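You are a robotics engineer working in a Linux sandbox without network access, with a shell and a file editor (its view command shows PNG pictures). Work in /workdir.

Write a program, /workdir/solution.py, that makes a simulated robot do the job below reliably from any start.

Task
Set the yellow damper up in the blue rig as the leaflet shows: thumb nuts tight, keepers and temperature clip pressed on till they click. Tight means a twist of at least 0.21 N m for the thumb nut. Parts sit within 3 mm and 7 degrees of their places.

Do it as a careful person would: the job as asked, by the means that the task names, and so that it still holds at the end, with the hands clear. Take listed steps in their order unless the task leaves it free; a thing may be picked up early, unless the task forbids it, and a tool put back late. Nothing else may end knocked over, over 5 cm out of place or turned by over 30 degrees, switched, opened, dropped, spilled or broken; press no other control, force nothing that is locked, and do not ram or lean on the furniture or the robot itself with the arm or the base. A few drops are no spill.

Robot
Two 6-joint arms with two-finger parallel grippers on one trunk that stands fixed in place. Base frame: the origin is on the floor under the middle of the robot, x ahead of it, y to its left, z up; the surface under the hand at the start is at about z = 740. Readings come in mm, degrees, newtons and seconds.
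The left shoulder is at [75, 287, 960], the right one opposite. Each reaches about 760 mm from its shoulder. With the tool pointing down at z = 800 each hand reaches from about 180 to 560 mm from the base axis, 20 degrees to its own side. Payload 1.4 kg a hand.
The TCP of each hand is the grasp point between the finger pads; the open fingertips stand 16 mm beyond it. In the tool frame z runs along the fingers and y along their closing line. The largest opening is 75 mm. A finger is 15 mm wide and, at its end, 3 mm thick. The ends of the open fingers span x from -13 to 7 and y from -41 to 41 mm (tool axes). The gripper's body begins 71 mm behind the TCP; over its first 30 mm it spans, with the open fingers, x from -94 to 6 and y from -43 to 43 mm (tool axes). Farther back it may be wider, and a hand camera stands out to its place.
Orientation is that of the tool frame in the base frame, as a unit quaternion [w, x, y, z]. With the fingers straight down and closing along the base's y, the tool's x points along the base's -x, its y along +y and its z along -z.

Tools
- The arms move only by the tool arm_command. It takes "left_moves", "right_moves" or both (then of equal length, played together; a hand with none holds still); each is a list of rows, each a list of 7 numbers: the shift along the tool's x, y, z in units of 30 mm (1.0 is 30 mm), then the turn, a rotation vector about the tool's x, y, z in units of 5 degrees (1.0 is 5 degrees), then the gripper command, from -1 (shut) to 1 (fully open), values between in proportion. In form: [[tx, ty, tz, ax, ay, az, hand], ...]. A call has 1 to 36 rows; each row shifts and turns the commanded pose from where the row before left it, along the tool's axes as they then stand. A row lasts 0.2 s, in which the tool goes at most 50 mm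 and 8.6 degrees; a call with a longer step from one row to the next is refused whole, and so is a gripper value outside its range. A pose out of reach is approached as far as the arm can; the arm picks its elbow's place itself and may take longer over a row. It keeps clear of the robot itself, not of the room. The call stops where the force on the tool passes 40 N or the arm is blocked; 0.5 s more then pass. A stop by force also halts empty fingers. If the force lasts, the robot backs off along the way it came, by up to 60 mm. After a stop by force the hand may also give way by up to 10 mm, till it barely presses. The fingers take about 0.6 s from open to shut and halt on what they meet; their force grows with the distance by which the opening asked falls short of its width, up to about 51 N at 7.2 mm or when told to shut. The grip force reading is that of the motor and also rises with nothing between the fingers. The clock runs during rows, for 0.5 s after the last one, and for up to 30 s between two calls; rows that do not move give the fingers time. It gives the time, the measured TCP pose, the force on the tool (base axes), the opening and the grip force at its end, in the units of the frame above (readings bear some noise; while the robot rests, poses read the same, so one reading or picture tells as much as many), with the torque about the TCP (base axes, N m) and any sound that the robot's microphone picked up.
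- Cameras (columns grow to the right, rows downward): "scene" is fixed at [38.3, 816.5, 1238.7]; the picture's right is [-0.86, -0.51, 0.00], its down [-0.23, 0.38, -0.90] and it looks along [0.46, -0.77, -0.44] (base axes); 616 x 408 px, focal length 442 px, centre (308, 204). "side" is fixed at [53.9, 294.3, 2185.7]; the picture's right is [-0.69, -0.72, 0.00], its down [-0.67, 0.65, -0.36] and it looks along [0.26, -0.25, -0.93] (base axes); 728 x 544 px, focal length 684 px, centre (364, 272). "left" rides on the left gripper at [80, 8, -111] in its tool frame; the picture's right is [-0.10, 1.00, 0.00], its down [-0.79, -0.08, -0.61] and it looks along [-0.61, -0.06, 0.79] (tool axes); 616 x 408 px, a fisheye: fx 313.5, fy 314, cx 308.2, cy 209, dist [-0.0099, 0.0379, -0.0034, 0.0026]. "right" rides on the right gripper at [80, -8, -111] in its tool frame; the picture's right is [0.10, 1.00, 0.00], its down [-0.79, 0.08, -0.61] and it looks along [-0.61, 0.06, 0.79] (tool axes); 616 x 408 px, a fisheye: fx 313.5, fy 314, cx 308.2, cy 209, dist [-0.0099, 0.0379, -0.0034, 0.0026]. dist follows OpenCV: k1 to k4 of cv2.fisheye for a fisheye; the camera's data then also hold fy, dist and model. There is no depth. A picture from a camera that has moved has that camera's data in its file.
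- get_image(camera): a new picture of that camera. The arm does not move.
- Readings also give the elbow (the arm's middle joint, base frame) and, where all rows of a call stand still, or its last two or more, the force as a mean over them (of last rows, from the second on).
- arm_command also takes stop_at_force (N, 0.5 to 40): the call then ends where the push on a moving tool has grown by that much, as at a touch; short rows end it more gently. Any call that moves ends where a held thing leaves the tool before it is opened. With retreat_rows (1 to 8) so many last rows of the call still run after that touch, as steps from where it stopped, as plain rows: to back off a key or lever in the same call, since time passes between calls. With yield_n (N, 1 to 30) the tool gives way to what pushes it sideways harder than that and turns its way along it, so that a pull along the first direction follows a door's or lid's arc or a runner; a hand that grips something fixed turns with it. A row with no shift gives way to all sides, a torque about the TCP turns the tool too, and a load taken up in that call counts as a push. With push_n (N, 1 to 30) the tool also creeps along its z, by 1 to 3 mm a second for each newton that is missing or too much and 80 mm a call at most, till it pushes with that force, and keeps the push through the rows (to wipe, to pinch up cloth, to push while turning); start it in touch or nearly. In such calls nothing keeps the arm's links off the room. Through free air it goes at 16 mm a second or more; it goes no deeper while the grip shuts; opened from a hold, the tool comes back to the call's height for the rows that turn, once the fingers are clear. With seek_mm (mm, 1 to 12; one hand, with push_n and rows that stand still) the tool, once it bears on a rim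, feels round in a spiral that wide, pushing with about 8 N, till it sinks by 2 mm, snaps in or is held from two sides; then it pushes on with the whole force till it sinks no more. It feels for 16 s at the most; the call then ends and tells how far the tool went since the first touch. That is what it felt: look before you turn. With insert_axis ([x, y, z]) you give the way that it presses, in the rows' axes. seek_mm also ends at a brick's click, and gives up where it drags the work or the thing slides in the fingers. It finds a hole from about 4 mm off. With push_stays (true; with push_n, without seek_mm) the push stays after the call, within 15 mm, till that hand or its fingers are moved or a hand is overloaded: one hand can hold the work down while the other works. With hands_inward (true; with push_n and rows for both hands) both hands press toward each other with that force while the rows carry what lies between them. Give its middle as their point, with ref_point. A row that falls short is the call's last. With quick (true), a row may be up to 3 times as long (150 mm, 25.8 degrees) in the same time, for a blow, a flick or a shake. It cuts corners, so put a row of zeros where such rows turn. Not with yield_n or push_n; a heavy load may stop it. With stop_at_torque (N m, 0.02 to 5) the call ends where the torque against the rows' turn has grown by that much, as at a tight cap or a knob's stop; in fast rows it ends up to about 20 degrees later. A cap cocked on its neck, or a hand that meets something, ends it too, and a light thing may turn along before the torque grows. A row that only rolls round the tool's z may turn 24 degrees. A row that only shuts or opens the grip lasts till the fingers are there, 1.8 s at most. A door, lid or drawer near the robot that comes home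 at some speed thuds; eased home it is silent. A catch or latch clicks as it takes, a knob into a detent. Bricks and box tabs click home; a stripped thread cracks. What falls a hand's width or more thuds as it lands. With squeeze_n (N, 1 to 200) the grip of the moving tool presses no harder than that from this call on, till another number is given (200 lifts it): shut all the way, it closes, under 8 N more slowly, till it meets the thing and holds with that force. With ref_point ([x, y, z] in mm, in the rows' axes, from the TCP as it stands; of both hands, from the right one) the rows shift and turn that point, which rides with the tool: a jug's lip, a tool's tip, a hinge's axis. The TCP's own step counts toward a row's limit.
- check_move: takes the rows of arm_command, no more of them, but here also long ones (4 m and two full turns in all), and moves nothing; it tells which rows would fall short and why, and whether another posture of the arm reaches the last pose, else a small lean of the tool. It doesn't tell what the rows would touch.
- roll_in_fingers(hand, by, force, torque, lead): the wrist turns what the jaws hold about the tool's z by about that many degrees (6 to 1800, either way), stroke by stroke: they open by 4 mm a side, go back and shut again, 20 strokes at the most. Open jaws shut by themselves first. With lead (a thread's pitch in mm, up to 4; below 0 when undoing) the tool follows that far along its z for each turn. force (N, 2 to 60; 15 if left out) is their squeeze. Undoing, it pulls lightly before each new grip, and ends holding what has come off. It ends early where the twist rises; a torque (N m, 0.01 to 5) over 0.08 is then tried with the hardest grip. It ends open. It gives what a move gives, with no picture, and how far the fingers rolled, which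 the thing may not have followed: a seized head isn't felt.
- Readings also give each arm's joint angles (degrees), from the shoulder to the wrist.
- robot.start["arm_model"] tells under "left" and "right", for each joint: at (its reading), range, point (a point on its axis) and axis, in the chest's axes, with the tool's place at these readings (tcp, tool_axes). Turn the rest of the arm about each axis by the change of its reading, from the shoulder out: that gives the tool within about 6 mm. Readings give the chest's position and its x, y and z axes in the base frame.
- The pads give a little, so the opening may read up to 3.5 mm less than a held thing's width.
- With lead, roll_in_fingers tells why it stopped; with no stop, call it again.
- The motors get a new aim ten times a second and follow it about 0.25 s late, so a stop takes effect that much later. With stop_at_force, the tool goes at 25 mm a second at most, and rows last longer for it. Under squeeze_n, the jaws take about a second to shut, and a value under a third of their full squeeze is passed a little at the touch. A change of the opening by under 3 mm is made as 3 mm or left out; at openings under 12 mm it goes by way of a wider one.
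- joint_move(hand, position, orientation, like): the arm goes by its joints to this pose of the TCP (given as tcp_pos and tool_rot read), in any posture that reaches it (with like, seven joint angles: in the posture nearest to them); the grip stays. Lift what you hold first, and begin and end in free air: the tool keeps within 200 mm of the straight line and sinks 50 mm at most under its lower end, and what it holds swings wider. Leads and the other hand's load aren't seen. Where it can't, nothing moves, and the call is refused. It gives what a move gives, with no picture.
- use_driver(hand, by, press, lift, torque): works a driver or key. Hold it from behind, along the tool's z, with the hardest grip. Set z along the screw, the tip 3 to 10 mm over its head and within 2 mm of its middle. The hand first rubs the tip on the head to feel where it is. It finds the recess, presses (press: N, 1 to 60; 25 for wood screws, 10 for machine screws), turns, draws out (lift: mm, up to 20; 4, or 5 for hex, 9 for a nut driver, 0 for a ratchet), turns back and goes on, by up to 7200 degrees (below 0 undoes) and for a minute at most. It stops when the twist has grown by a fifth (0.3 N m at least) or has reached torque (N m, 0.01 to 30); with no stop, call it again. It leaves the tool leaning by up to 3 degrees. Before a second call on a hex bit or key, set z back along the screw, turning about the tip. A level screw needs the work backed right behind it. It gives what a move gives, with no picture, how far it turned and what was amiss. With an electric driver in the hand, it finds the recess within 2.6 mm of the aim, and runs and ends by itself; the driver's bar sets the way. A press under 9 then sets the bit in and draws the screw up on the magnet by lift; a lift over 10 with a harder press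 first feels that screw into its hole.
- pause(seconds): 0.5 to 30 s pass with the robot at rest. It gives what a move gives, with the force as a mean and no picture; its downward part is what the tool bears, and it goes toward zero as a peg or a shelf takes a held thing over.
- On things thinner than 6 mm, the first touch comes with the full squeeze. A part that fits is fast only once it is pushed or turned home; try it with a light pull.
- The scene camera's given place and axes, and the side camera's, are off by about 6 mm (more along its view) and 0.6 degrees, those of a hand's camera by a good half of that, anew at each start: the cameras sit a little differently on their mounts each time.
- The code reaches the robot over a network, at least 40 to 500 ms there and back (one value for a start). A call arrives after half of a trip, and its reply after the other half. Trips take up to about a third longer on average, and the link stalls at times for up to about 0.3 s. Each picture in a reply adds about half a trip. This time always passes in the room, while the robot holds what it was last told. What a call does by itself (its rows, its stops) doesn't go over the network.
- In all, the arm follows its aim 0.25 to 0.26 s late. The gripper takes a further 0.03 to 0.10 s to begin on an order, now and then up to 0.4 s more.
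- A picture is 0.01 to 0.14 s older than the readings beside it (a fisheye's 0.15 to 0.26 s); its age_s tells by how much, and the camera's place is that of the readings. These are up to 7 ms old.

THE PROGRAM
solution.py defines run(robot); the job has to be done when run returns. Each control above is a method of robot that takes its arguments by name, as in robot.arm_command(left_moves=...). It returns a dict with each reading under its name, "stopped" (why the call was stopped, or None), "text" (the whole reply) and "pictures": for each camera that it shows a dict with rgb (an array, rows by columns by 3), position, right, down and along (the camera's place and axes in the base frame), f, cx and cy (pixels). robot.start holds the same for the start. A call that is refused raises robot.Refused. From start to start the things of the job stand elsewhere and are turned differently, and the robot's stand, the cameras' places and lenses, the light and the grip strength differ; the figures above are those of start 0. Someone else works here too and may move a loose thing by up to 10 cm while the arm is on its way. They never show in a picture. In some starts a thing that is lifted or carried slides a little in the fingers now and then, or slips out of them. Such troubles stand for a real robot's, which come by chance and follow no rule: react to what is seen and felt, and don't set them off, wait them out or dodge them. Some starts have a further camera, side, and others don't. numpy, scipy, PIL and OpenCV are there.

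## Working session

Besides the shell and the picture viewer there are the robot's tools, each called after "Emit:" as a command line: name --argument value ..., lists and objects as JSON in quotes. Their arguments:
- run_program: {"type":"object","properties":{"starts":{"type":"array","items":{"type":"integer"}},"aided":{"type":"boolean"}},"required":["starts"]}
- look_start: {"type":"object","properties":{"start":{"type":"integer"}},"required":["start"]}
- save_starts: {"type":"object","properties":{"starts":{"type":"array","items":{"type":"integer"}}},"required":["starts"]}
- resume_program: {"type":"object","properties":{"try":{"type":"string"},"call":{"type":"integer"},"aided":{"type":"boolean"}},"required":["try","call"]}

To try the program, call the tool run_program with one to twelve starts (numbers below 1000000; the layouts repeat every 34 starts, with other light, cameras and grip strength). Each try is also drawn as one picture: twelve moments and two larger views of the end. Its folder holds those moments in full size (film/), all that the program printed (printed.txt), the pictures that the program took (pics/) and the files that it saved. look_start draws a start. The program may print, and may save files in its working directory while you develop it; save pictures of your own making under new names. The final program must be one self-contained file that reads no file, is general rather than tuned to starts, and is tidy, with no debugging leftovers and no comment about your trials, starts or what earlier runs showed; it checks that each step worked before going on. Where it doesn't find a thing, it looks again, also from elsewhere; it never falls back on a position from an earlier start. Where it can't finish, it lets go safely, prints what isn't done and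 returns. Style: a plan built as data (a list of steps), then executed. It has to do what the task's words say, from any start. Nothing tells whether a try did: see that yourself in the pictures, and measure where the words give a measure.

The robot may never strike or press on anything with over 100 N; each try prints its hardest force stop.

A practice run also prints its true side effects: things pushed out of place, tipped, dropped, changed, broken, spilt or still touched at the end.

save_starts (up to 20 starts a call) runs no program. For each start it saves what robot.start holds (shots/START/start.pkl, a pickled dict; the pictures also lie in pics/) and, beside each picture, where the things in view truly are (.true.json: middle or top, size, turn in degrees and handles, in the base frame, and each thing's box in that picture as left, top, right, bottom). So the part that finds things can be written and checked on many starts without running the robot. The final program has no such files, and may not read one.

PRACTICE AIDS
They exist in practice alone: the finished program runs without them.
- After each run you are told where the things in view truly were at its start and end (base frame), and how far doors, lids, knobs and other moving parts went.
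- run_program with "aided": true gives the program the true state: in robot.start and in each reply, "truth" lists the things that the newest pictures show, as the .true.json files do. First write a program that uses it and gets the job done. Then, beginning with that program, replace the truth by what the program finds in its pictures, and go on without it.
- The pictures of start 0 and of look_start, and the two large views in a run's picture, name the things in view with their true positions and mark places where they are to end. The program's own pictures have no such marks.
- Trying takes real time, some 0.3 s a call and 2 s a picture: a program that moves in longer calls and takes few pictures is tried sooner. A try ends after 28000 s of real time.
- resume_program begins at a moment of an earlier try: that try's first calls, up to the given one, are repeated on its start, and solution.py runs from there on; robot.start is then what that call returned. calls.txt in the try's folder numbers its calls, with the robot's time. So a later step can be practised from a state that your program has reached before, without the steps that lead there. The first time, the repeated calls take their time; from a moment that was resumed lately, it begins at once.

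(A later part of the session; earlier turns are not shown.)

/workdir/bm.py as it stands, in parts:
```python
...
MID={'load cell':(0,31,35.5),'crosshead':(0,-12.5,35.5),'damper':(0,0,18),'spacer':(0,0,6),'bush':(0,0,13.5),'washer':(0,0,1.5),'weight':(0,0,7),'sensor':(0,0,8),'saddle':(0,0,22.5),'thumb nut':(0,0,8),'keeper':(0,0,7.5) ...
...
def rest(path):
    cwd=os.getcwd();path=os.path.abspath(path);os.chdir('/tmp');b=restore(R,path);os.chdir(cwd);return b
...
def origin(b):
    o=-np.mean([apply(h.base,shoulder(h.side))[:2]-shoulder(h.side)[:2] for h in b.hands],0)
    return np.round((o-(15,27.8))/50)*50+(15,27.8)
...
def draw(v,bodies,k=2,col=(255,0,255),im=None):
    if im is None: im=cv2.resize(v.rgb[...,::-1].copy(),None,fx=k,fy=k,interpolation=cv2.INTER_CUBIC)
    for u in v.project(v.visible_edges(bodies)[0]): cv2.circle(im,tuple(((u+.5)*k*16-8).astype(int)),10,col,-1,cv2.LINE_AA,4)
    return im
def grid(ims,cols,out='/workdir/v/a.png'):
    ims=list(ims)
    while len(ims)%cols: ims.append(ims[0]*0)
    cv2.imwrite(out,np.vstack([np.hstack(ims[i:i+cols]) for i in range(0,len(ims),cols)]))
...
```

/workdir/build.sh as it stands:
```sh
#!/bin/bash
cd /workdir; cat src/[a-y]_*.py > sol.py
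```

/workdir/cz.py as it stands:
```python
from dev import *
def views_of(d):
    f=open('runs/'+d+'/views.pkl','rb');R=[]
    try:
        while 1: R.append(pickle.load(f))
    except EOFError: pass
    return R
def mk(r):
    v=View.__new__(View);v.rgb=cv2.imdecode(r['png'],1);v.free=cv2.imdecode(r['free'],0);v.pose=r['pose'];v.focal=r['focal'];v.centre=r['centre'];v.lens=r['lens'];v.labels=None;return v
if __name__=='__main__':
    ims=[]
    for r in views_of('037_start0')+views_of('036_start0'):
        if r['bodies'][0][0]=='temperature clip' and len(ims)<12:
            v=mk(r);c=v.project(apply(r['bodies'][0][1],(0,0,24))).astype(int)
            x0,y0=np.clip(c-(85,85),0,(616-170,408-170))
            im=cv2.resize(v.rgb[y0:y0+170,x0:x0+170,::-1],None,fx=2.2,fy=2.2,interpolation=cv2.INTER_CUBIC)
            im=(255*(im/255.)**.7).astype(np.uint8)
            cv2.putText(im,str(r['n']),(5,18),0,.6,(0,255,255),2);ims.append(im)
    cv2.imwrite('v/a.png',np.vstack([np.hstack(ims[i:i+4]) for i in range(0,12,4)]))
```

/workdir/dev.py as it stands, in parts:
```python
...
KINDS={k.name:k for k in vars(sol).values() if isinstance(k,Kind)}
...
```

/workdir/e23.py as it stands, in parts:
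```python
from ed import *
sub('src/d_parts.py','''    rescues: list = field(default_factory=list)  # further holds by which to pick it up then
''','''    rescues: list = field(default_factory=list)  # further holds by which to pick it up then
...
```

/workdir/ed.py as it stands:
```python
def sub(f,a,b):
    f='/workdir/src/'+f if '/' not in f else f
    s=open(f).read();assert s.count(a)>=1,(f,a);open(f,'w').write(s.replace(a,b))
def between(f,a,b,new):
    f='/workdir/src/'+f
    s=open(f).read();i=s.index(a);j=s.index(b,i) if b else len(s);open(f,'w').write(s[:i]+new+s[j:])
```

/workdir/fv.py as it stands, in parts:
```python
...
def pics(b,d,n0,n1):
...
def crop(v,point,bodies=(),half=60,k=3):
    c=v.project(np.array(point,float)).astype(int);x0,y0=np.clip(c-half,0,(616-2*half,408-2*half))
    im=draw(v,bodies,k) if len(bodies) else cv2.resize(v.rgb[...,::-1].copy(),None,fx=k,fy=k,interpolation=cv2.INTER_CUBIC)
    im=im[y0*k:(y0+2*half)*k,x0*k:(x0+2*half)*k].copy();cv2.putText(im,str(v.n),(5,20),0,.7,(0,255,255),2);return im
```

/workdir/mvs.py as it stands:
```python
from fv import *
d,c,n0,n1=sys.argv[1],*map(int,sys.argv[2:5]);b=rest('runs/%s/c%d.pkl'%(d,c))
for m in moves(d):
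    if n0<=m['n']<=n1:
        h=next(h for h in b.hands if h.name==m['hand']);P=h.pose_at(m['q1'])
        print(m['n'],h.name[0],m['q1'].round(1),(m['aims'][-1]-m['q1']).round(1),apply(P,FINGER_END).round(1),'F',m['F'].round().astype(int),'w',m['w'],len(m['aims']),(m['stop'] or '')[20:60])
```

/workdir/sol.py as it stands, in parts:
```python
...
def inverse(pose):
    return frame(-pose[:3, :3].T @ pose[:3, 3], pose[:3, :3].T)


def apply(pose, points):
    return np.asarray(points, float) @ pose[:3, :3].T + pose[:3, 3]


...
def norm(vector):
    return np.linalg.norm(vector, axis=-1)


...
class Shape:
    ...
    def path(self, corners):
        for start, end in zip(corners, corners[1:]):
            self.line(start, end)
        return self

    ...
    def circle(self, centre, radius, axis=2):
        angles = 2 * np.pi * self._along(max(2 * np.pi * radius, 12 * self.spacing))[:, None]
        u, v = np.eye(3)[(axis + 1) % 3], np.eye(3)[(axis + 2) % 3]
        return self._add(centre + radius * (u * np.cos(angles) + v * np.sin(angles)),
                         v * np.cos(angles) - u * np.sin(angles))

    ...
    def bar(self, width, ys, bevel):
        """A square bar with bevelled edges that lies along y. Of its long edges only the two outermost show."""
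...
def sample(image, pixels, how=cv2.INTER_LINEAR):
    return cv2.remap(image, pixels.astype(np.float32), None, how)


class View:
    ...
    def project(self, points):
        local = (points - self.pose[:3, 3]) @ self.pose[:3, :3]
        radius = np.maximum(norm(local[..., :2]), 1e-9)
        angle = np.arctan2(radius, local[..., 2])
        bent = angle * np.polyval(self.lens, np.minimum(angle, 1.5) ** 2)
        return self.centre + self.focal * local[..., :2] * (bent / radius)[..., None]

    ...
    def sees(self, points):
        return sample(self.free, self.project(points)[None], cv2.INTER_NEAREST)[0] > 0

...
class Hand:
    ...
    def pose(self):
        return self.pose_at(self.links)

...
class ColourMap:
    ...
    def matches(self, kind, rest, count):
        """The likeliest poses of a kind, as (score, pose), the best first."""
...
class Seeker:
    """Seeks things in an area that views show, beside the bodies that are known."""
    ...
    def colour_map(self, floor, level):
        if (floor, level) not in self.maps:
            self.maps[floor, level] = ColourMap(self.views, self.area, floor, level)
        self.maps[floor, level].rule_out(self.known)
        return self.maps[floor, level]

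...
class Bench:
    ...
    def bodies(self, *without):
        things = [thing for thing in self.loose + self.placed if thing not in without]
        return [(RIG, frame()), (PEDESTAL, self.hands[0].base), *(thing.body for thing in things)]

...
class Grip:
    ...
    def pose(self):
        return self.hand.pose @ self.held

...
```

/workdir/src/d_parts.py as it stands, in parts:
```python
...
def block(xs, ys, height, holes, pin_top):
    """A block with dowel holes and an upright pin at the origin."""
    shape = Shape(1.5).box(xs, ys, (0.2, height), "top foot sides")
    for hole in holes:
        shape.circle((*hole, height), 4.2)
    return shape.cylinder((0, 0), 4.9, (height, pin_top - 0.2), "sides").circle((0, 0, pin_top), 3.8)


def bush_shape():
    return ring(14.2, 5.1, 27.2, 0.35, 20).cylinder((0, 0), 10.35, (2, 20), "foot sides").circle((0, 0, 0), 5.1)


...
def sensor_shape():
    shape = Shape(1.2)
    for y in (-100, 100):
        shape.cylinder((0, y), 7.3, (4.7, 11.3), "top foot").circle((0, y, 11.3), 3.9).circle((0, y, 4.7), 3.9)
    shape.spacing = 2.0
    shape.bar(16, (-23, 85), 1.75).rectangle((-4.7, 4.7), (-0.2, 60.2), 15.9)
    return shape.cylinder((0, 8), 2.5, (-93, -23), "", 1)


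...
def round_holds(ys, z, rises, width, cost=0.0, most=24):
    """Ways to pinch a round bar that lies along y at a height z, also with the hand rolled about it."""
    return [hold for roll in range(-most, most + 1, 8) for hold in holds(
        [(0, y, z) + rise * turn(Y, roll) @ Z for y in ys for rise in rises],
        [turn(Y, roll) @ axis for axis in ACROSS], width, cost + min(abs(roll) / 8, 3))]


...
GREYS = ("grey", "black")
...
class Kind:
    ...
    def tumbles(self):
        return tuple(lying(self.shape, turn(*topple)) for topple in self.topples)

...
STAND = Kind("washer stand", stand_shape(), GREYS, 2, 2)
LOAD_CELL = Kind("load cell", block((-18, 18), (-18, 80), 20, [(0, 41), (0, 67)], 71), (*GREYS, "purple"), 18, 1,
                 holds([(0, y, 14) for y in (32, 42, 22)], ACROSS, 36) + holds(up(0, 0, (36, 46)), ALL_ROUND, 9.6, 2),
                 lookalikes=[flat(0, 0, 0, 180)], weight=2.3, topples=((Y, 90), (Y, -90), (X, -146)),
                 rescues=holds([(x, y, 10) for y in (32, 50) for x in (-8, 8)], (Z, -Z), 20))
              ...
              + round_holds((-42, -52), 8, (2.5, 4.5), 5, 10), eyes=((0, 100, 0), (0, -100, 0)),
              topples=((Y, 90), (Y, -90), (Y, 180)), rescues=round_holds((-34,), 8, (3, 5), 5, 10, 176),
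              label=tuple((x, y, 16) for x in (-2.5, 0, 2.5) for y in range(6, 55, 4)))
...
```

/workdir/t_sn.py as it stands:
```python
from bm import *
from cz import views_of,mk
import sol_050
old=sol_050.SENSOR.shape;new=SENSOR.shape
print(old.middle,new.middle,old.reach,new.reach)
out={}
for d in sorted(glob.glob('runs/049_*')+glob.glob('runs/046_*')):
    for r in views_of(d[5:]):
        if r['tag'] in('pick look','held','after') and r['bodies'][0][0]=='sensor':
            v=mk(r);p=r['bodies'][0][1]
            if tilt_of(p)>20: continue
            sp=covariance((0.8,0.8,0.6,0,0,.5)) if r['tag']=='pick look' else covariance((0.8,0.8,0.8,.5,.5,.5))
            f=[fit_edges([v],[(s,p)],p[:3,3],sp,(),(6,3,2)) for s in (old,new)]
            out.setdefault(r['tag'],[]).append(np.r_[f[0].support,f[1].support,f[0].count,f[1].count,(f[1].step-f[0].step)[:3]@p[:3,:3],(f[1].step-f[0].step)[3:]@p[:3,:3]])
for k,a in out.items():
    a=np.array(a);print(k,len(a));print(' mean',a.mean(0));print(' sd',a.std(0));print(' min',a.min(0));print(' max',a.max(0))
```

```bash
cd /workdir && python mvs.py 050_start154 5 935 945; python mvs.py 050_start154 5 786 791;  python mvs.py 050_start165 5 662 671; cat > t_ov.py <<'E'
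from bm import *
from cz import views_of,mk
ims=[]
for d,n in (('050_start154',935),('050_start154',786),('050_start165',662),('050_start156',1067)):
    for r in views_of(d):
        if r['n']==n:
            v=mk(r);name,p=r['bodies'][0];im=draw(v,[(KINDS[name].shape,p)],2)
            q=v.project(apply(p,(0,-34,8)))*2;cv2.circle(im,tuple(q.astype(int)),4,(0,255,0),-1)
            ims.append(im[:600,316:916]);break
grid(ims,2)
E
python t_ov.py; cat /tmp/d.txt
```

```text
936 l [ 52.2  36.1 106.7  20.3 104.9 -32.3] [-0.2  1.2 -1.1 -0.4  0.3 -0.7] [-148.5  -50.    30.9] F [-2  2  1] w 14.9 4 
937 l [ 52.1  36.3 106.6  20.2 104.9 -32.4] [-0.4  1.2 -1.  -0.4  0.3 -0.6] [-148.2  -50.1   30.4] F [-2  2  0] w 14.9 3 
938 l [ 52.1  36.3 106.5  20.5 104.9 -32.7] [-0.5  1.2 -1.   0.8  0.3 -0.3] [-148.4  -49.1   30.7] F [-2  2  1] w 14.9 3 
939 l [ 51.8  37.4 106.6  19.  104.7 -32.9] [-0.7  2.9 -0.1 -2.  -0.8 -0.2] [-146.1  -49.6   23.2] F [-5  1  8] w 14.9 5 
940 l [ 51.9  37.8 106.2  19.1 105.1 -32.9] [-1.   4.1  0.3 -3.2 -1.5 -0.2] [-144.7  -50.2   22.7] F [-6  2 15] w 14.9 3 
941 l [ 51.9  38.6 105.4  18.9 106.1 -32.7] [-1.2  4.9  1.1 -3.9 -3.   0.9] [-140.6  -50.7   21.7] F [-7  2 19] w 14.9 3 
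942 l [ 51.9  38.7 105.3  19.1 106.1 -32.7] [-1.2  5.9  1.3 -4.1 -3.9  1.2] [-140.8  -50.7   21.2] F [-8  3 22] w 14.9 3 
943 l [ 51.9  39.1 104.6  19.9 106.1 -32.4] [-1.2  6.7  1.9 -3.4 -4.8  1.3] [-141.1  -50.9   20.5] F [-8  2 26] w 14.6 3 
944 l [ 52.   39.3 104.3  20.2 106.1 -32.2] [-1.2  7.4  2.2 -3.4 -5.7  1.4] [-141.3  -51.    20.1] F [-8  1 27] w 14.6 3 
945 l [ 52.   40.  103.9  20.6 106.1 -32. ] [-1.3  7.9  2.6 -3.5 -6.6  1.4] [-142.1  -50.2   17.1] F [-7  1 29] w 14.6 3 
787 l [ 10.9  27.  123.6  47.3  92.8 101.4] [-0.3  0.9  0.6 -0.8  0.8 -0. ] [-219.8  142.4   30.3] F [ 0 -1  1] w 14.6 5 
788 l [ 10.7  27.8 124.5  45.3  92.4 100.5] [-0.1  2.6  1.3 -3.3  0.3  0.1] [-221.6  142.6   23.4] F [ 2  1 12] w 14.6 5 
789 l [ 11.   28.3 124.   45.6  92.3 100.6] [ 0.5  4.1  1.8 -5.   0.3  1.4] [-221.4  141.2   22.5] F [ 1  4 21] w 14.3 3 
790 l [ 11.   29.  123.5  46.3  92.3 100.7] [ 0.6  5.3  2.4 -7.   0.4  1.6] [-222.2  141.    21.8] F [ 2  4 27] w 14.3 3 
791 l [ 10.9  30.  123.3  46.6  92.2 100.7] [ 0.6  6.   2.6 -8.6  0.5  1.9] [-225.5  141.6   18.9] F [ 2  6 31] w 13.9 3 
663 r [ 55.1  42.6  91.4  35.5  91.5 -40.6] [-0.4  1.   1.  -0.9 -0.6 -0.3] [-127.1   -5.    30.8] F [0 1 1] w 15.2 3 
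664 r [ 54.8  42.9  91.5  35.4  91.4 -40.8] [-0.4  0.8  0.9 -0.8 -0.5 -0.1] [-126.3   -6.8   28.8] F [-1  0  2] w 15.2 3 
665 r [ 54.8  43.8  92.2  32.9  92.5 -39.9] [-0.4  2.3  0.8 -1.5  0.2  0.6] [-122.1   -6.1   20.4] F [-1  0  6] w 15.5 5 
666 r [ 54.9  43.9  92.2  32.6  92.5 -40. ] [-0.4  3.5  0.8 -1.9 -1.6 -0.5] [-121.9   -5.6   19.4] F [-3 -2 10] w 15.8 3 
667 r [ 54.8  44.2  91.8  32.7  92.4 -40.2] [-0.3  4.5  1.1 -2.5 -2.2 -0.5] [-120.9   -4.9   18.5] F [-4 -4 14] w 16.4 3 
668 r [ 54.8  44.5  91.6  32.7  92.5 -40.2] [-0.4  5.2  1.4 -2.8 -3.1 -0.6] [-120.5   -4.4   17.8] F [-4 -2 17] w 16.4 3 
669 r [ 54.8  44.8  91.2  33.   92.4 -40.4] [-0.3  5.9  1.8 -3.1 -3.7 -0.4] [-120.3   -3.8   16.9] F [-4 -3 20] w 16.7 3 
670 r [ 54.8  45.1  90.7  33.4  92.4 -40.5] [-0.4  6.4  2.3 -2.  -4.5 -0.3] [-120.2   -3.5   16.5] F [-3 -2 21] w 16.7 3 
671 r [ 54.8  45.6  89.9  34.1  92.3 -40.4] [-0.4  6.7  3.1 -2.4 -5.2  0.9] [-120.    -2.8   16.3] F [-3 -3 23] w 17.1 3 
```

View /workdir/v/a.png

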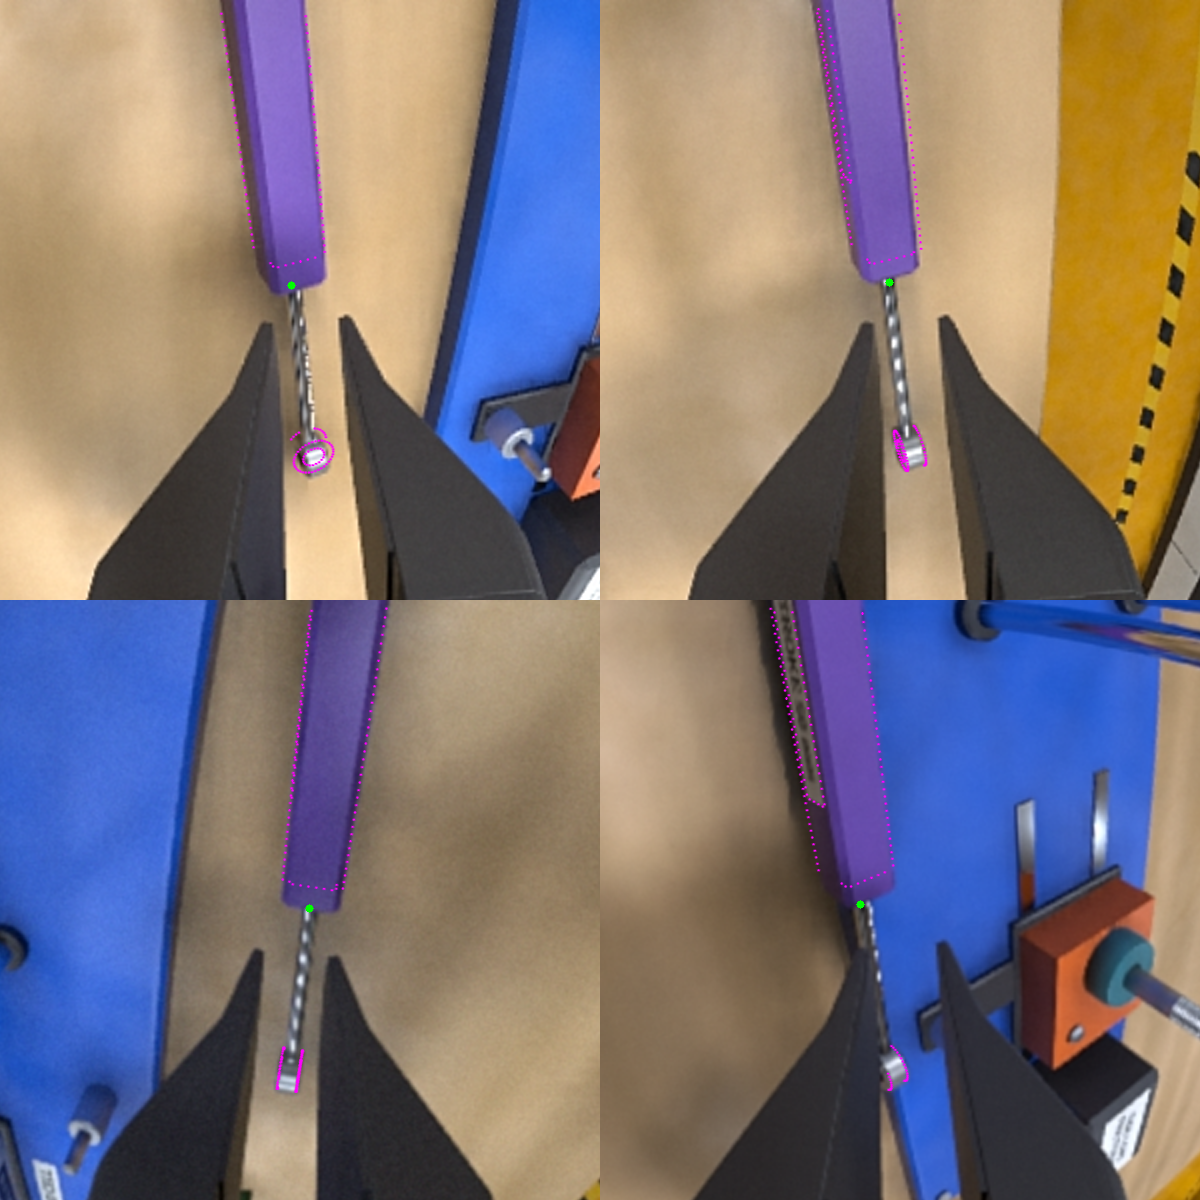

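```bash
cd /workdir && cat > t_lab2.py <<'E'
from bm import *
from cz import views_of,mk
ims=[]
for d in sorted(glob.glob('runs/049_*')):
    for r in views_of(d[5:]):
        if r['tag']=='after' and r['bodies'][0][0]=='sensor' and r['support']>.6 and len(ims)<14:
            v=mk(r);p=r['bodies'][0][1];e=apply(inverse(p),v.pose[:3,3])
            x=np.arange(-12,12,.33)[:,None];y=np.r_[np.arange(-45,5,.1),np.arange(55,110,.1)][None]
            P=np.stack(np.broadcast_arrays(x,y,15.+0*x),-1);W=apply(p,P.reshape(-1,3)).reshape(P.shape)
            im=sample(v.rgb,v.project(W))[...,::-1].copy()
            for yy in range(-40,1,10): im[:8,int((yy+45)*10)]=(0,0,255)
            for yy in range(60,110,10): im[:8,int((yy-5)*10)]=(0,0,255)
            cv2.putText(im,str(e.round()),(300,65),0,.6,(0,255,255),2);ims.append(im)
grid(ims,1)
E
python t_lab2.py; cat /tmp/d.txt
```

```text
050_start157 380 true 0 old 2 new (2, array([-0.2, -0.6, -0.2]))
```

View /workdir/v/a.png

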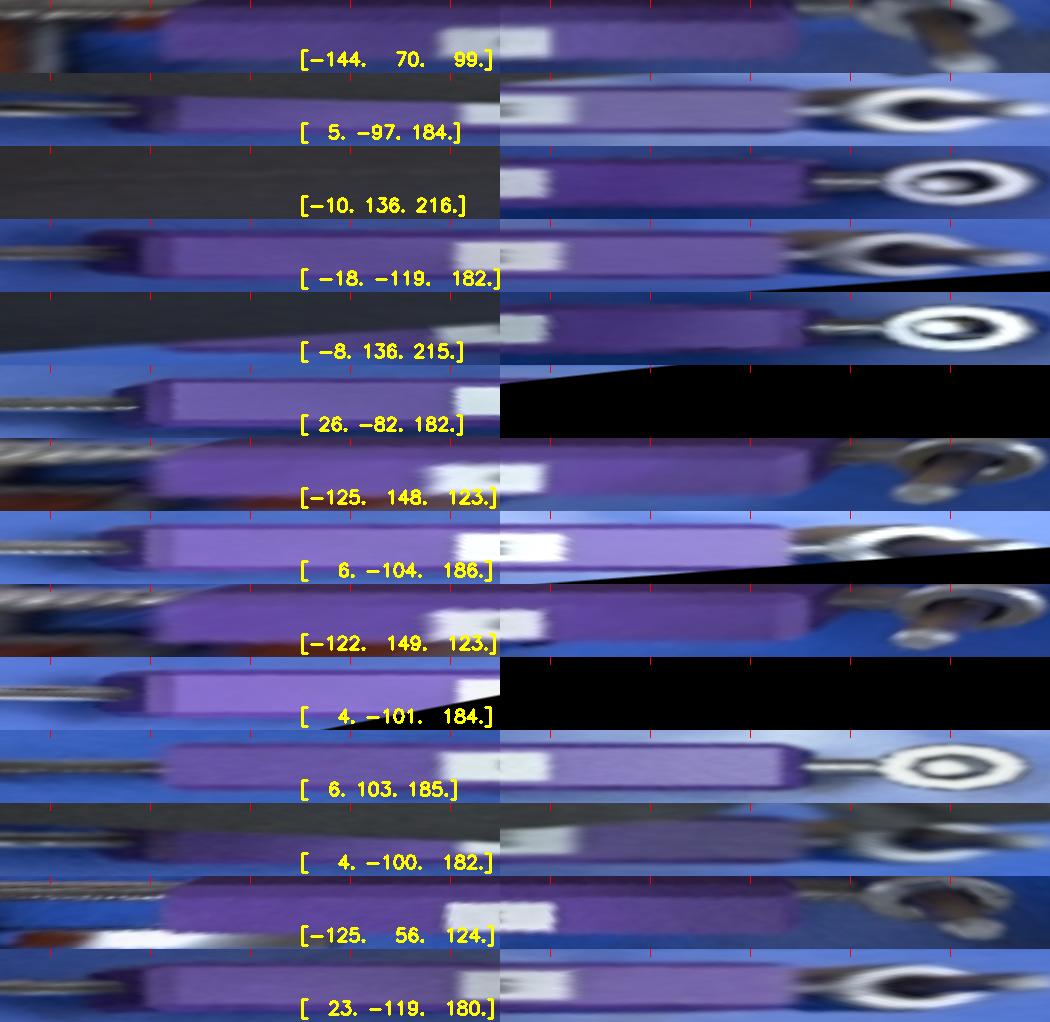

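```bash
cd /workdir && python - <<'E'
from ed import *
sub('d_parts.py','shape.bar(16, (-23, 85), 1.75)','shape.bar(16, (-30, 85), 1.9)')
sub('d_parts.py','2.5, (-93, -23), "", 1)','2.5, (-93, -30), "", 1)')
sub('d_parts.py','rescues=round_holds((-34,), 8, (3, 5), 5, 10, 176)','rescues=round_holds((-43,), 8, (3, 5), 5, 10, 176)')
E
./build.sh; python t_sn.py; sleep 100; cat /tmp/d.txt; ps aux | grep t_f5 | head -3
```

```text
[-0.   22.96  9.99] [-0.    9.66  9.54] 107.89337329048527 107.89337329048527
pick look 34
 mean [  0.6    0.6  304.62 256.32  -0.01   0.02  -0.09   0.     0.     0.01]
 sd [ 0.22  0.22 39.02 32.83  0.04  0.35  0.1   0.    0.    0.02]
 min [  0.01   0.01 186.   169.    -0.14  -0.32  -0.39  -0.    -0.    -0.04]
 max [  0.8    0.77 385.   359.     0.08   1.89   0.11   0.     0.     0.06]
held 62
 mean [  0.56   0.58 174.71 151.4   -0.02   0.13  -0.04  -0.13   0.03   0.04]
 sd [ 0.08  0.1  19.81 23.17  0.06  0.26  0.14  0.14  0.1   0.06]
 min [  0.35   0.33 138.   127.    -0.4   -0.19  -0.59  -0.51  -0.12  -0.09]
 max [  0.7    0.76 242.   260.     0.07   1.53   0.24   0.11   0.51   0.21]
after 50
 mean [  0.59   0.64 266.4  252.04   0.15   0.01  -0.06  -0.02   0.15  -0.03]
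 sd [  0.13   0.13 100.17  85.85   0.32   0.12   0.14   0.07   0.21   0.11]
 min [ 0.05  0.07 67.   85.   -0.67 -0.33 -0.42 -0.19 -0.05 -0.53]
 max [  0.72   0.77 390.   368.     1.07   0.38   0.29   0.09   0.77   0.14]
050_start157 380 true 0 old 2 new (2, array([-0.2, -0.6, -0.2]))
050_start157 433 true 90 old 89 new (89, array([ 0. , -0.1,  0.7]))
050_start157 500 true 30 old 29 new (29, array([ 0.2, -0.3, -0.3]))
050_start158 438 true 30 old 30 new (29, array([ 0.4, -0.6,  0.3]))
agent    13290  0.0  0.0   4320  2592 ?        S    00:25   0:00 grep t_f5
```

```bash
cd /workdir && cat src/j_steps.py | sed -n 1,52p; awk '{print} /STEP 0/{exit}' runs/050_start163/log.txt | grep -E "SETBACK|again|closer|^\[[0-9 ]+\] ==|STEP|made out" | cut -c1-300 | head -24; cat > t_lc.py <<'E'
from fv import *
d='050_start163';b=rest('runs/%s/c0.pkl'%d);P=np.array((631,237,758.))-np.r_[origin(b),740]
V=[v for v in pics(b,d,100,260) if v.sees(P[None])[0]];V.sort(key=lambda v:norm(v.pose[:3,3]-P))
grid([crop(v,P,[],90,2) for v in V[:6]],3)
E
python t_lc.py
```

```text
# ---------------------------------------------------------------- the plan

@dataclass(frozen=True, eq=False)
class Step:
    label: str
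    kind: Kind
    seat: tuple        # where the part's origin ends on the rig
    entry: float       # the origin's height at which the part meets its pins
    bases: tuple = ()  # the parts that carry it, if the rig itself doesn't
    drop: float = 0.0  # how far over its seat it may be let go
    finish: str = "rest"  # or "click", or "screw"
    play: float = 3.0  # how far off its pins' middles it may lie
    stride: float = 2.0  # how far apart the places are at which its pins are felt for

    @property
    def goal(self):
        return flat(*self.seat)

    def carries(self, thing, depth=-1):
        """Whether a thing is on this step's pins, by that depth at the least."""
        if thing.kind is not self.kind or tilt_of(thing.pose) > 12:
            return False
        off, highest = thing.eyes - apply(self.goal, self.kind.eyes), self.entry - self.seat[2] - depth
        return norm(off[:, :2]).max() < 8 and -4 < off[:, 2].min() and off[:, 2].max() < highest


PINS = ((LOAD_CELL, (0, 147)), (CROSSHEAD, (0, -103)))
STUDS = (("left", (-66, 92)), ("right", (-66, -108)))
STEPS = [
    Step("load cell on its pad", LOAD_CELL, (0, 147, 20), 42, stride=1.3),
    Step("crosshead on the carriage", CROSSHEAD, (0, -103, 20), 42, stride=1.3),
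    *(Step(f"spacer on the {base.name} pin", SPACER, (*pin, 40), 91, (base,), 2) for base, pin in PINS),
    Step("damper on both pins", DAMPER, (0, 22, 44), 83, (LOAD_CELL, CROSSHEAD), play=6.5),
    *(Step(f"bush in the eye on the {base.name} pin", BUSH, (*pin, 52.8), 91, (base,), 6) for base, pin in PINS),
    *(Step(f"washer on the {base.name} pin", WASHER, (*pin, 80), 91, (base,), 3) for base, pin in PINS),
    *(Step(f"thumb nut tight on the {base.name} pin", NUT, (*pin, 83), 91, (base,), 0, "screw") for base, pin in PINS),
    Step("sensor on its studs", SENSOR, (-66, -8, 30), 45.5, stride=1.3),
    *(Step(f"keeper on the {name} stud", KEEPER, (*stud, 42), 50.5, (), 0, "click", stride=1.2)
      for name, stud in STUDS),
    Step("temperature clip on the green band", CLIP, (0, 87, 54), 72, (DAMPER,), 0, "click", stride=1.3),
    Step("saddle on its posts", SADDLE, (0, 27, 80), 101.5, stride=1.3),
    Step("first weight on the saddle", WEIGHT, (0, 27, 92), 125, (SADDLE,)),
    Step("second weight on the saddle", WEIGHT, (0, 27, 106), 125, (SADDLE,)),
]
TO_FIND = [LEAFLET, DAMPER, STAND, SENSOR, SADDLE, LOAD_CELL, CROSSHEAD, WEIGHT, WEIGHT, CLIP,
           NUT, NUT, SPACER, SPACER, BUSH, BUSH, KEEPER, KEEPER, WASHER, WASHER]


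def step_for(kind):
    return next(step for step in STEPS if step.kind is kind)


[84 173] == load cell on its pad left 5.36 9.60 True 0.00 pitch 25.00 at [ 0.  0. 36.] [133.08 294.87   0.  ]
[99 229] SETBACK forced drop
[218 481] closer [  10.06 -197.77   79.5 ] 90.00 3
[218 481] made out [(array([   2.07, -201.32,   74.34]), 0, 0.14, 0.61), (array([   2.07, -201.32,   74.34]), 0, 0.14, 0.61), (array([  -0.32, -200.01,   74.34]), 0, 0.14, 0.63), (array([  -0.32, -200.01,   74.34]), 0, 0.14, 0.63), (array([   1.6 , -194.34,   79.5 ]), 90, 0.13, 0.66), (array([   9.5
[233 533] closer [-126.98   25.97   32.  ] 90.00 3
[233 533] made out [(array([-115.8 ,   29.82,   47.07]), 146, 0.27, 0.38), (array([-125.85,   28.27,   41.07]), 88, 0.27, 0.48), (array([-123.12,   16.97,   32.  ]), 90, 0.18, 0.46), (array([-126.03,   27.11,   40.45]), 88, 0.27, 0.48), (array([-120.63,   26.36,   39.7 ]), 92, 0.25, 0.49), (array([-
[248 582] closer [ -15.78 -197.93   79.5 ] 90.00 3
[248 582] made out [(array([  -5.96, -187.26,   74.34]), 0, 0.23, 0.83), (array([  -5.96, -187.26,   74.34]), 0, 0.23, 0.83), (array([  -0.43, -197.74,   94.57]), 146, 0.19, 0.59), (array([  -7.2 , -198.23,   79.5 ]), 90, 0.2, 0.73), (array([  -6.18, -215.05,   74.34]), 0, 0.19, 0.67), (array([  -9.
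[248 582] again load cell [] [([608.0, 270.0, 768.0], -90.0, 88, [740.0, 796.0])]
[286 684] closer [-138.24    2.55   32.  ] 90.00 3
[286 684] made out [(array([-128.19,   19.69,   32.  ]), 90, 0.21, 0.47), (array([-122.8 ,   18.85,   32.  ]), 90, 0.2, 0.48), (array([-122.61,   20.2 ,   32.  ]), 90, 0.19, 0.47), (array([-130.13,    6.03,   32.  ]), 90, 0.2, 0.44), (array([-131.03,   -0.3 ,   32.  ]), 90, 0.18, 0.42), (array([-137
[298 720] closer [-128.57   27.2    32.  ] 90.00 3
[298 720] made out [(array([-127.37,   17.49,   32.  ]), 90, 0.21, 0.46), (array([-126.63,   22.45,   32.  ]), 90, 0.2, 0.45), (array([-131.83,   24.68,   32.  ]), 90, 0.19, 0.45), (array([-128.61,    9.15,   32.  ]), 90, 0.21, 0.44), (array([-132.75,   18.4 ,   32.  ]), 90, 0.19, 0.45), (array([-12
[388 926] closer [ 187.17 -125.62   18.  ] 90.00 3
[388 926] made out [(array([ 174.98, -152.44,   49.29]), 129, 0.25, 0.72), (array([ 168.47, -137.83,   84.7 ]), 132, 0.28, 0.78), (array([ 173.8 , -135.91,   51.65]), 129, 0.23, 0.74), (array([ 174.75, -152.02,   49.57]), 137, 0.23, 0.66), (array([ 199.33, -121.57,   50.15]), 41, 0.29, 0.6)]
[400 960] closer [   9.17 -191.64   79.5 ] 90.00 3
[400 960] made out [(array([   5.9 , -186.01,   94.57]), 146, 0.19, 0.64), (array([   3.83, -212.81,  100.87]), 154, 0.28, 0.52), (array([  -3.67, -207.77,   74.39]), 6, 0.29, 0.67), (array([  -3.67, -207.77,   74.39]), 6, 0.29, 0.67), (array([  -0.33, -190.43,   98.94]), 131, 0.28, 0.58), (array([ 
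[400 960] again load cell [] [([608.0, 270.0, 768.0], -90.0, 88, [740.0, 796.0])]
[400 960] SETBACK it is nowhere to be seen
[517 1236] closer [   1.04 -202.09   79.5 ] 90.00 3
[517 1236] made out [(array([  -1.83, -202.15,   74.34]), 0, 0.16, 0.65), (array([  -1.83, -202.15,   74.34]), 0, 0.16, 0.65), (array([  11.04, -203.59,   79.5 ]), 90, 0.14, 0.58), (array([  10.04, -200.28,   79.5 ]), 90, 0.14, 0.62), (array([   3.82, -192.45,   92.28]), 60, 0.24, 0.69), (array([   
[532 1290] closer [-126.11   24.52   32.  ] 90.00 3
[532 1290] made out [(array([-127.54,   19.99,   56.69]), 90, 0.26, 0.46), (array([-127.97,   16.7 ,   32.  ]), 90, 0.18, 0.49), (array([-122.55,   15.98,   32.  ]), 90, 0.16, 0.49), (array([-130.76,    5.74,   32.  ]), 90, 0.17, 0.45), (array([-123.28,   17.3 ,   32.  ]), 90, 0.15, 0.48), (array([-
[544 1321] closer [-286.89  193.09   33.07] 146.00 3
```

View /workdir/v/a.png

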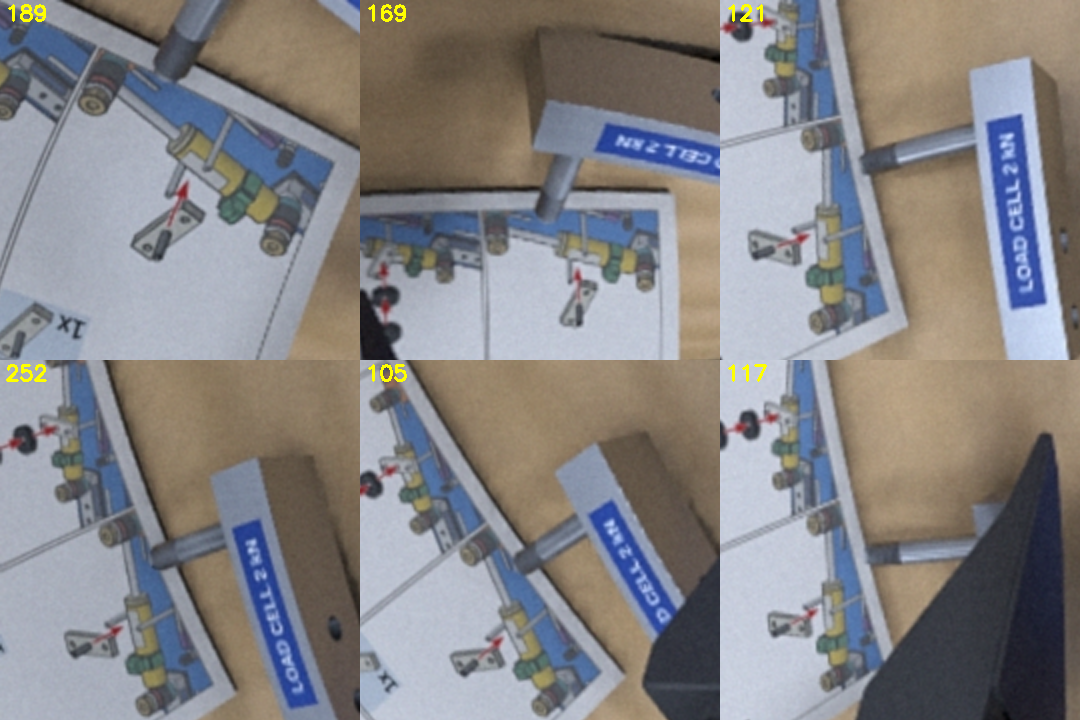

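```bash
cd /workdir && cat > t_lab3.py <<'E'
from bm import *
from cz import views_of,mk
ims={1:[],-1:[]}
for d in sorted(glob.glob('runs/049_*')+glob.glob('runs/046_*')):
    for r in views_of(d[5:]):
        if r['tag'] in('after','base','pick look','held') and r['bodies'][0][0]=='load cell' and r['support']>.35:
            v=mk(r);p=r['bodies'][0][1];e=apply(inverse(p),v.pose[:3,3]);s=int(np.sign(e[0]))
            y=np.arange(-22,84,.25)[None];z=np.arange(24,-4,-.25)[:,None]
            P=np.stack(np.broadcast_arrays(18.*s+0*y,y,z),-1);W=apply(p,P.reshape(-1,3)).reshape(P.shape)
            im=sample(v.rgb,v.project(W))[...,::-1].copy()
            for yy in range(-20,81,10): im[:6,int((yy+22)*4)]=(0,0,255)
            for zz in range(0,21,5): im[int((24-zz)*4),:8]=(0,0,255)
            cv2.putText(im,str(e.round()),(10,108),0,.4,(0,255,255),1);ims[s].append((abs(e[0])/norm(e)*v.sees(W.reshape(-1,3)[::50]).mean(),im))
grid([x[1] for s in (1,-1) for x in sorted(ims[s],key=lambda x:-x[0])[:9]],3)
E
python t_lab3.py; cat /tmp/d.txt
```

```text
050_start157 380 true 0 old 2 new (2, array([-0.2, -0.6, -0.2]))
050_start157 433 true 90 old 89 new (89, array([ 0. , -0.1,  0.7]))
050_start157 500 true 30 old 29 new (29, array([ 0.2, -0.3, -0.3]))
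050_start158 438 true 30 old 30 new (29, array([ 0.4, -0.6,  0.3]))
050_start160 419 true 145 old 9 new (170, array([-2.5, -1.2,  4.1]))
```

View /workdir/v/a.png

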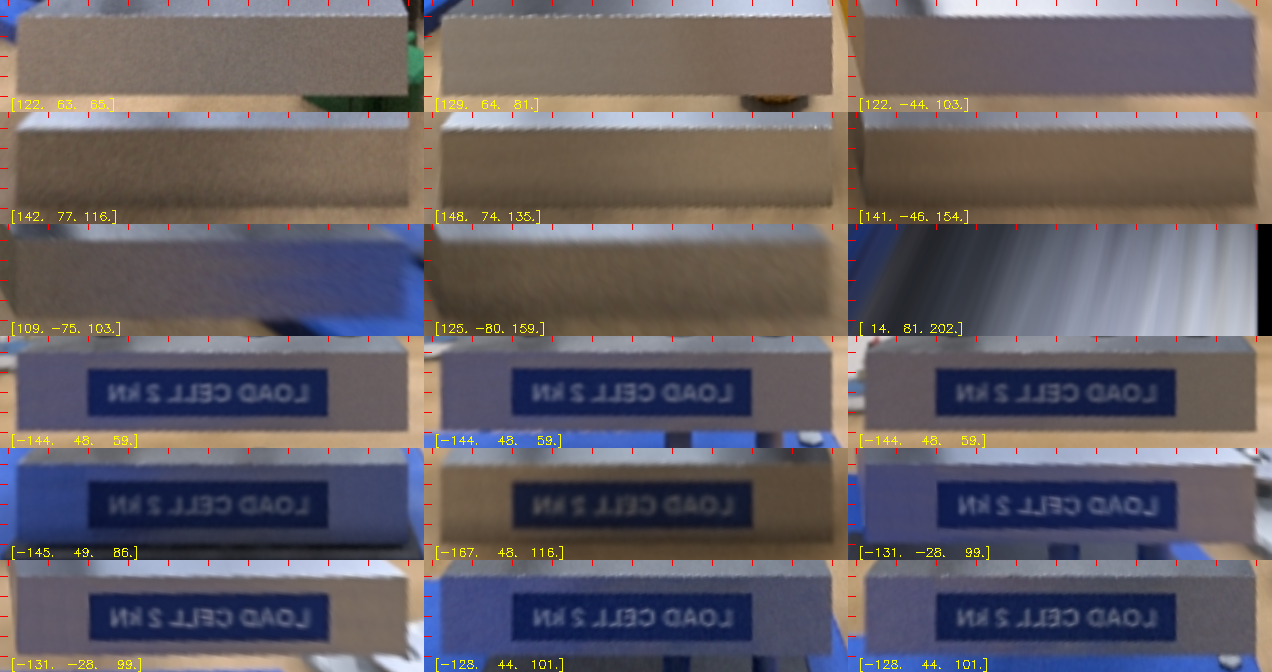

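```bash
cd /workdir && python - <<'E'
from ed import *
sub('d_parts.py','''def bush_shape():''','''def load_cell_shape():
    shape = block((-18, 18), (-18, 80), 20, [(0, 41), (0, 67)], 71)
    return shape.path([(-18, y, z) for y, z in ((0, 4), (60, 4), (60, 16), (0, 16), (0, 4))])


def bush_shape():''')
sub('d_parts.py','block((-18, 18), (-18, 80), 20, [(0, 41), (0, 67)], 71), (*GREYS, "purple"), 18, 1,','load_cell_shape(), (*GREYS, "purple"), 18, 1,')
E
./build.sh; sed -e 's/SENSOR/LOAD_CELL/g' -e "s/=='sensor'/=='load cell'/" -e "s/'held','after')/'held','after','base')/" t_sn.py > t_sn2.py; python t_sn2.py; cat > t_lc.py <<'E'
from fv import *
for d,n0,n1,P in (('050_start163',100,125,(608,270,768.)),('050_start163',250,275,(608,270,768.)),('048_start112',104,125,(595,226,758)),('050_start154',100,120,(395,380,760))):
    b=rest('runs/%s/c0.pkl'%d);P=np.array(P)-np.r_[origin(b),740];b.loose=[t for t in b.loose if t.kind is not LOAD_CELL]
    V=pics(b,d,n0,n1);S=Seeker(V,P[:2,None]+(-150,150),b.bodies());print(d,P,len(V))
    for cols in ((),('blue',)):
        LOAD_CELL.colours=(*GREYS,'purple',*cols)
        for level in (18,24,30,36):
            m=[(round(float(s),2),round(norm(apply(p,MID['load cell'])-P))) for r in LOAD_CELL.tumbles[:2] for s,p in S.colour_map(0.0,level).matches(LOAD_CELL,r,3)]
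            print(' ',cols,level,sorted(m)[::-1])
E
python t_lc.py
```

```text
[ 0.   31.69 12.84] [-3.12 31.4  12.34] 84.24703258869121 84.24703258869121
pick look 31
 mean [  0.57   0.58 367.81 413.52  -0.05   0.     0.02   0.     0.    -0.  ]
 sd [ 0.16  0.16 32.23 69.23  0.07  0.04  0.04  0.    0.    0.02]
 min [  0.04   0.03 297.   297.    -0.21  -0.05  -0.04  -0.    -0.    -0.05]
 max [  0.76   0.77 413.   509.     0.02   0.2    0.13   0.     0.     0.07]
held 58
 mean [  0.67   0.68 264.4  307.72  -0.03  -0.01   0.01   0.01  -0.04   0.  ]
 sd [ 0.07  0.06 47.19 89.87  0.05  0.02  0.03  0.03  0.07  0.03]
 min [  0.52   0.52 190.   190.    -0.16  -0.06  -0.07  -0.04  -0.32  -0.07]
 max [  0.79   0.79 340.   436.     0.06   0.02   0.07   0.09   0.02   0.1 ]
after 24
 mean [  0.71   0.71 360.83 411.75  -0.05   0.     0.03   0.     0.     0.01]
 sd [ 0.07  0.07 30.69 72.6   0.06  0.05  0.04  0.02  0.03  0.04]
 min [  0.59   0.58 292.   292.    -0.19  -0.06  -0.03  -0.04  -0.08  -0.04]
 max [  0.81   0.82 414.   510.     0.05   0.24   0.11   0.1    0.06   0.18]
base 305
 mean [  0.42   0.43 260.43 313.66  -0.04   0.     0.02   0.     0.01  -0.01]
 sd [  0.2    0.2  134.95 175.73   0.12   0.03   0.05   0.02   0.09   0.03]
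 min [ 0.    0.    0.    0.   -0.37 -0.12 -0.23 -0.1  -0.58 -0.35]
 max [  0.73   0.74 415.   511.     1.44   0.2    0.22   0.15   0.26   0.19]
050_start163 [143.  192.2  28. ] 6
  () 18 [(0.45, 166), (0.45, 166), (0.45, 151), (0.45, 150), (0.39, 149), (0.38, 148)]
  () 24 [(0.45, 165), (0.44, 166), (0.44, 151), (0.44, 150), (0.42, 162), (0.42, 151)]
  () 30 [(0.48, 151), (0.46, 162), (0.46, 151), (0.45, 162), (0.43, 133), (0.42, 144)]
  () 36 [(0.48, 151), (0.46, 151), (0.44, 133), (0.43, 162), (0.43, 162), (0.42, 133)]
  ('blue',) 18 [(0.45, 166), (0.45, 166), (0.45, 151), (0.45, 150), (0.39, 149), (0.38, 18)]
  ('blue',) 24 [(0.45, 165), (0.44, 166), (0.44, 151), (0.44, 150), (0.42, 162), (0.42, 151)]
  ('blue',) 30 [(0.48, 151), (0.46, 162), (0.46, 151), (0.45, 162), (0.43, 133), (0.43, 11)]
  ('blue',) 36 [(0.48, 151), (0.46, 151), (0.44, 133), (0.44, 10), (0.43, 162), (0.43, 162)]
050_start163 [143.  192.2  28. ] 6
  () 18 [(0.38, 64), (0.35, 14), (0.34, 63), (0.33, 70), (0.33, 46), (0.32, 62)]
  () 24 [(0.38, 64), (0.37, 14), (0.36, 69), (0.36, 42), (0.35, 91), (0.35, 70)]
  () 30 [(0.36, 151), (0.35, 162), (0.35, 62), (0.34, 151), (0.33, 133), (0.33, 19)]
  () 36 [(0.43, 151), (0.42, 151), (0.4, 162), (0.4, 61), (0.39, 163), (0.38, 133)]
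  ('blue',) 18 [(0.35, 64), (0.35, 63), (0.33, 46), (0.33, 19), (0.33, 16), (0.32, 70)]
  ('blue',) 24 [(0.36, 69), (0.36, 64), (0.36, 42), (0.36, 14), (0.35, 91), (0.35, 70)]
  ('blue',) 30 [(0.38, 10), (0.36, 151), (0.35, 162), (0.35, 62), (0.34, 19), (0.33, 133)]
  ('blue',) 36 [(0.43, 151), (0.42, 151), (0.4, 162), (0.39, 163), (0.39, 61), (0.39, 10)]
048_start112 [130.  248.2  18. ] 4
  () 18 [(0.63, 7), (0.61, 56), (0.6, 14), (0.58, 57), (0.52, 24), (0.5, 33)]
  () 24 [(0.67, 56), (0.66, 12), (0.64, 56), (0.64, 5), (0.58, 20), (0.53, 63)]
  () 30 [(0.76, 54), (0.75, 8), (0.72, 54), (0.7, 10), (0.62, 10), (0.58, 13)]
  () 36 [(0.78, 53), (0.78, 3), (0.75, 52), (0.74, 6), (0.68, 14), (0.59, 21)]
  ('blue',) 18 [(0.63, 7), (0.61, 56), (0.6, 14), (0.58, 57), (0.52, 24), (0.5, 33)]
  ('blue',) 24 [(0.67, 56), (0.66, 12), (0.64, 56), (0.64, 5), (0.58, 20), (0.53, 63)]
  ('blue',) 30 [(0.76, 54), (0.75, 8), (0.72, 54), (0.7, 10), (0.62, 10), (0.58, 13)]
  ('blue',) 36 [(0.78, 53), (0.78, 3), (0.75, 52), (0.74, 6), (0.68, 14), (0.59, 21)]
050_start154 [-120.   302.2   20. ] 4
  () 18 [(0.56, 12), (0.47, 39), (0.45, 40), (0.45, 13), (0.37, 25), (0.36, 17)]
  () 24 [(0.6, 9), (0.55, 42), (0.53, 41), (0.53, 10), (0.44, 21), (0.4, 13)]
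  () 30 [(0.65, 7), (0.63, 44), (0.63, 44), (0.63, 8), (0.51, 22), (0.44, 51)]
  () 36 [(0.74, 5), (0.7, 47), (0.68, 45), (0.67, 8), (0.55, 23), (0.53, 51)]
  ('blue',) 18 [(0.56, 12), (0.47, 39), (0.45, 40), (0.45, 13), (0.37, 25), (0.36, 17)]
  ('blue',) 24 [(0.6, 9), (0.55, 42), (0.53, 41), (0.53, 10), (0.44, 21), (0.4, 13)]
  ('blue',) 30 [(0.65, 7), (0.63, 44), (0.63, 8), (0.62, 44), (0.51, 22), (0.44, 51)]
  ('blue',) 36 [(0.74, 5), (0.69, 47), (0.68, 45), (0.67, 8), (0.55, 23), (0.53, 51)]
```

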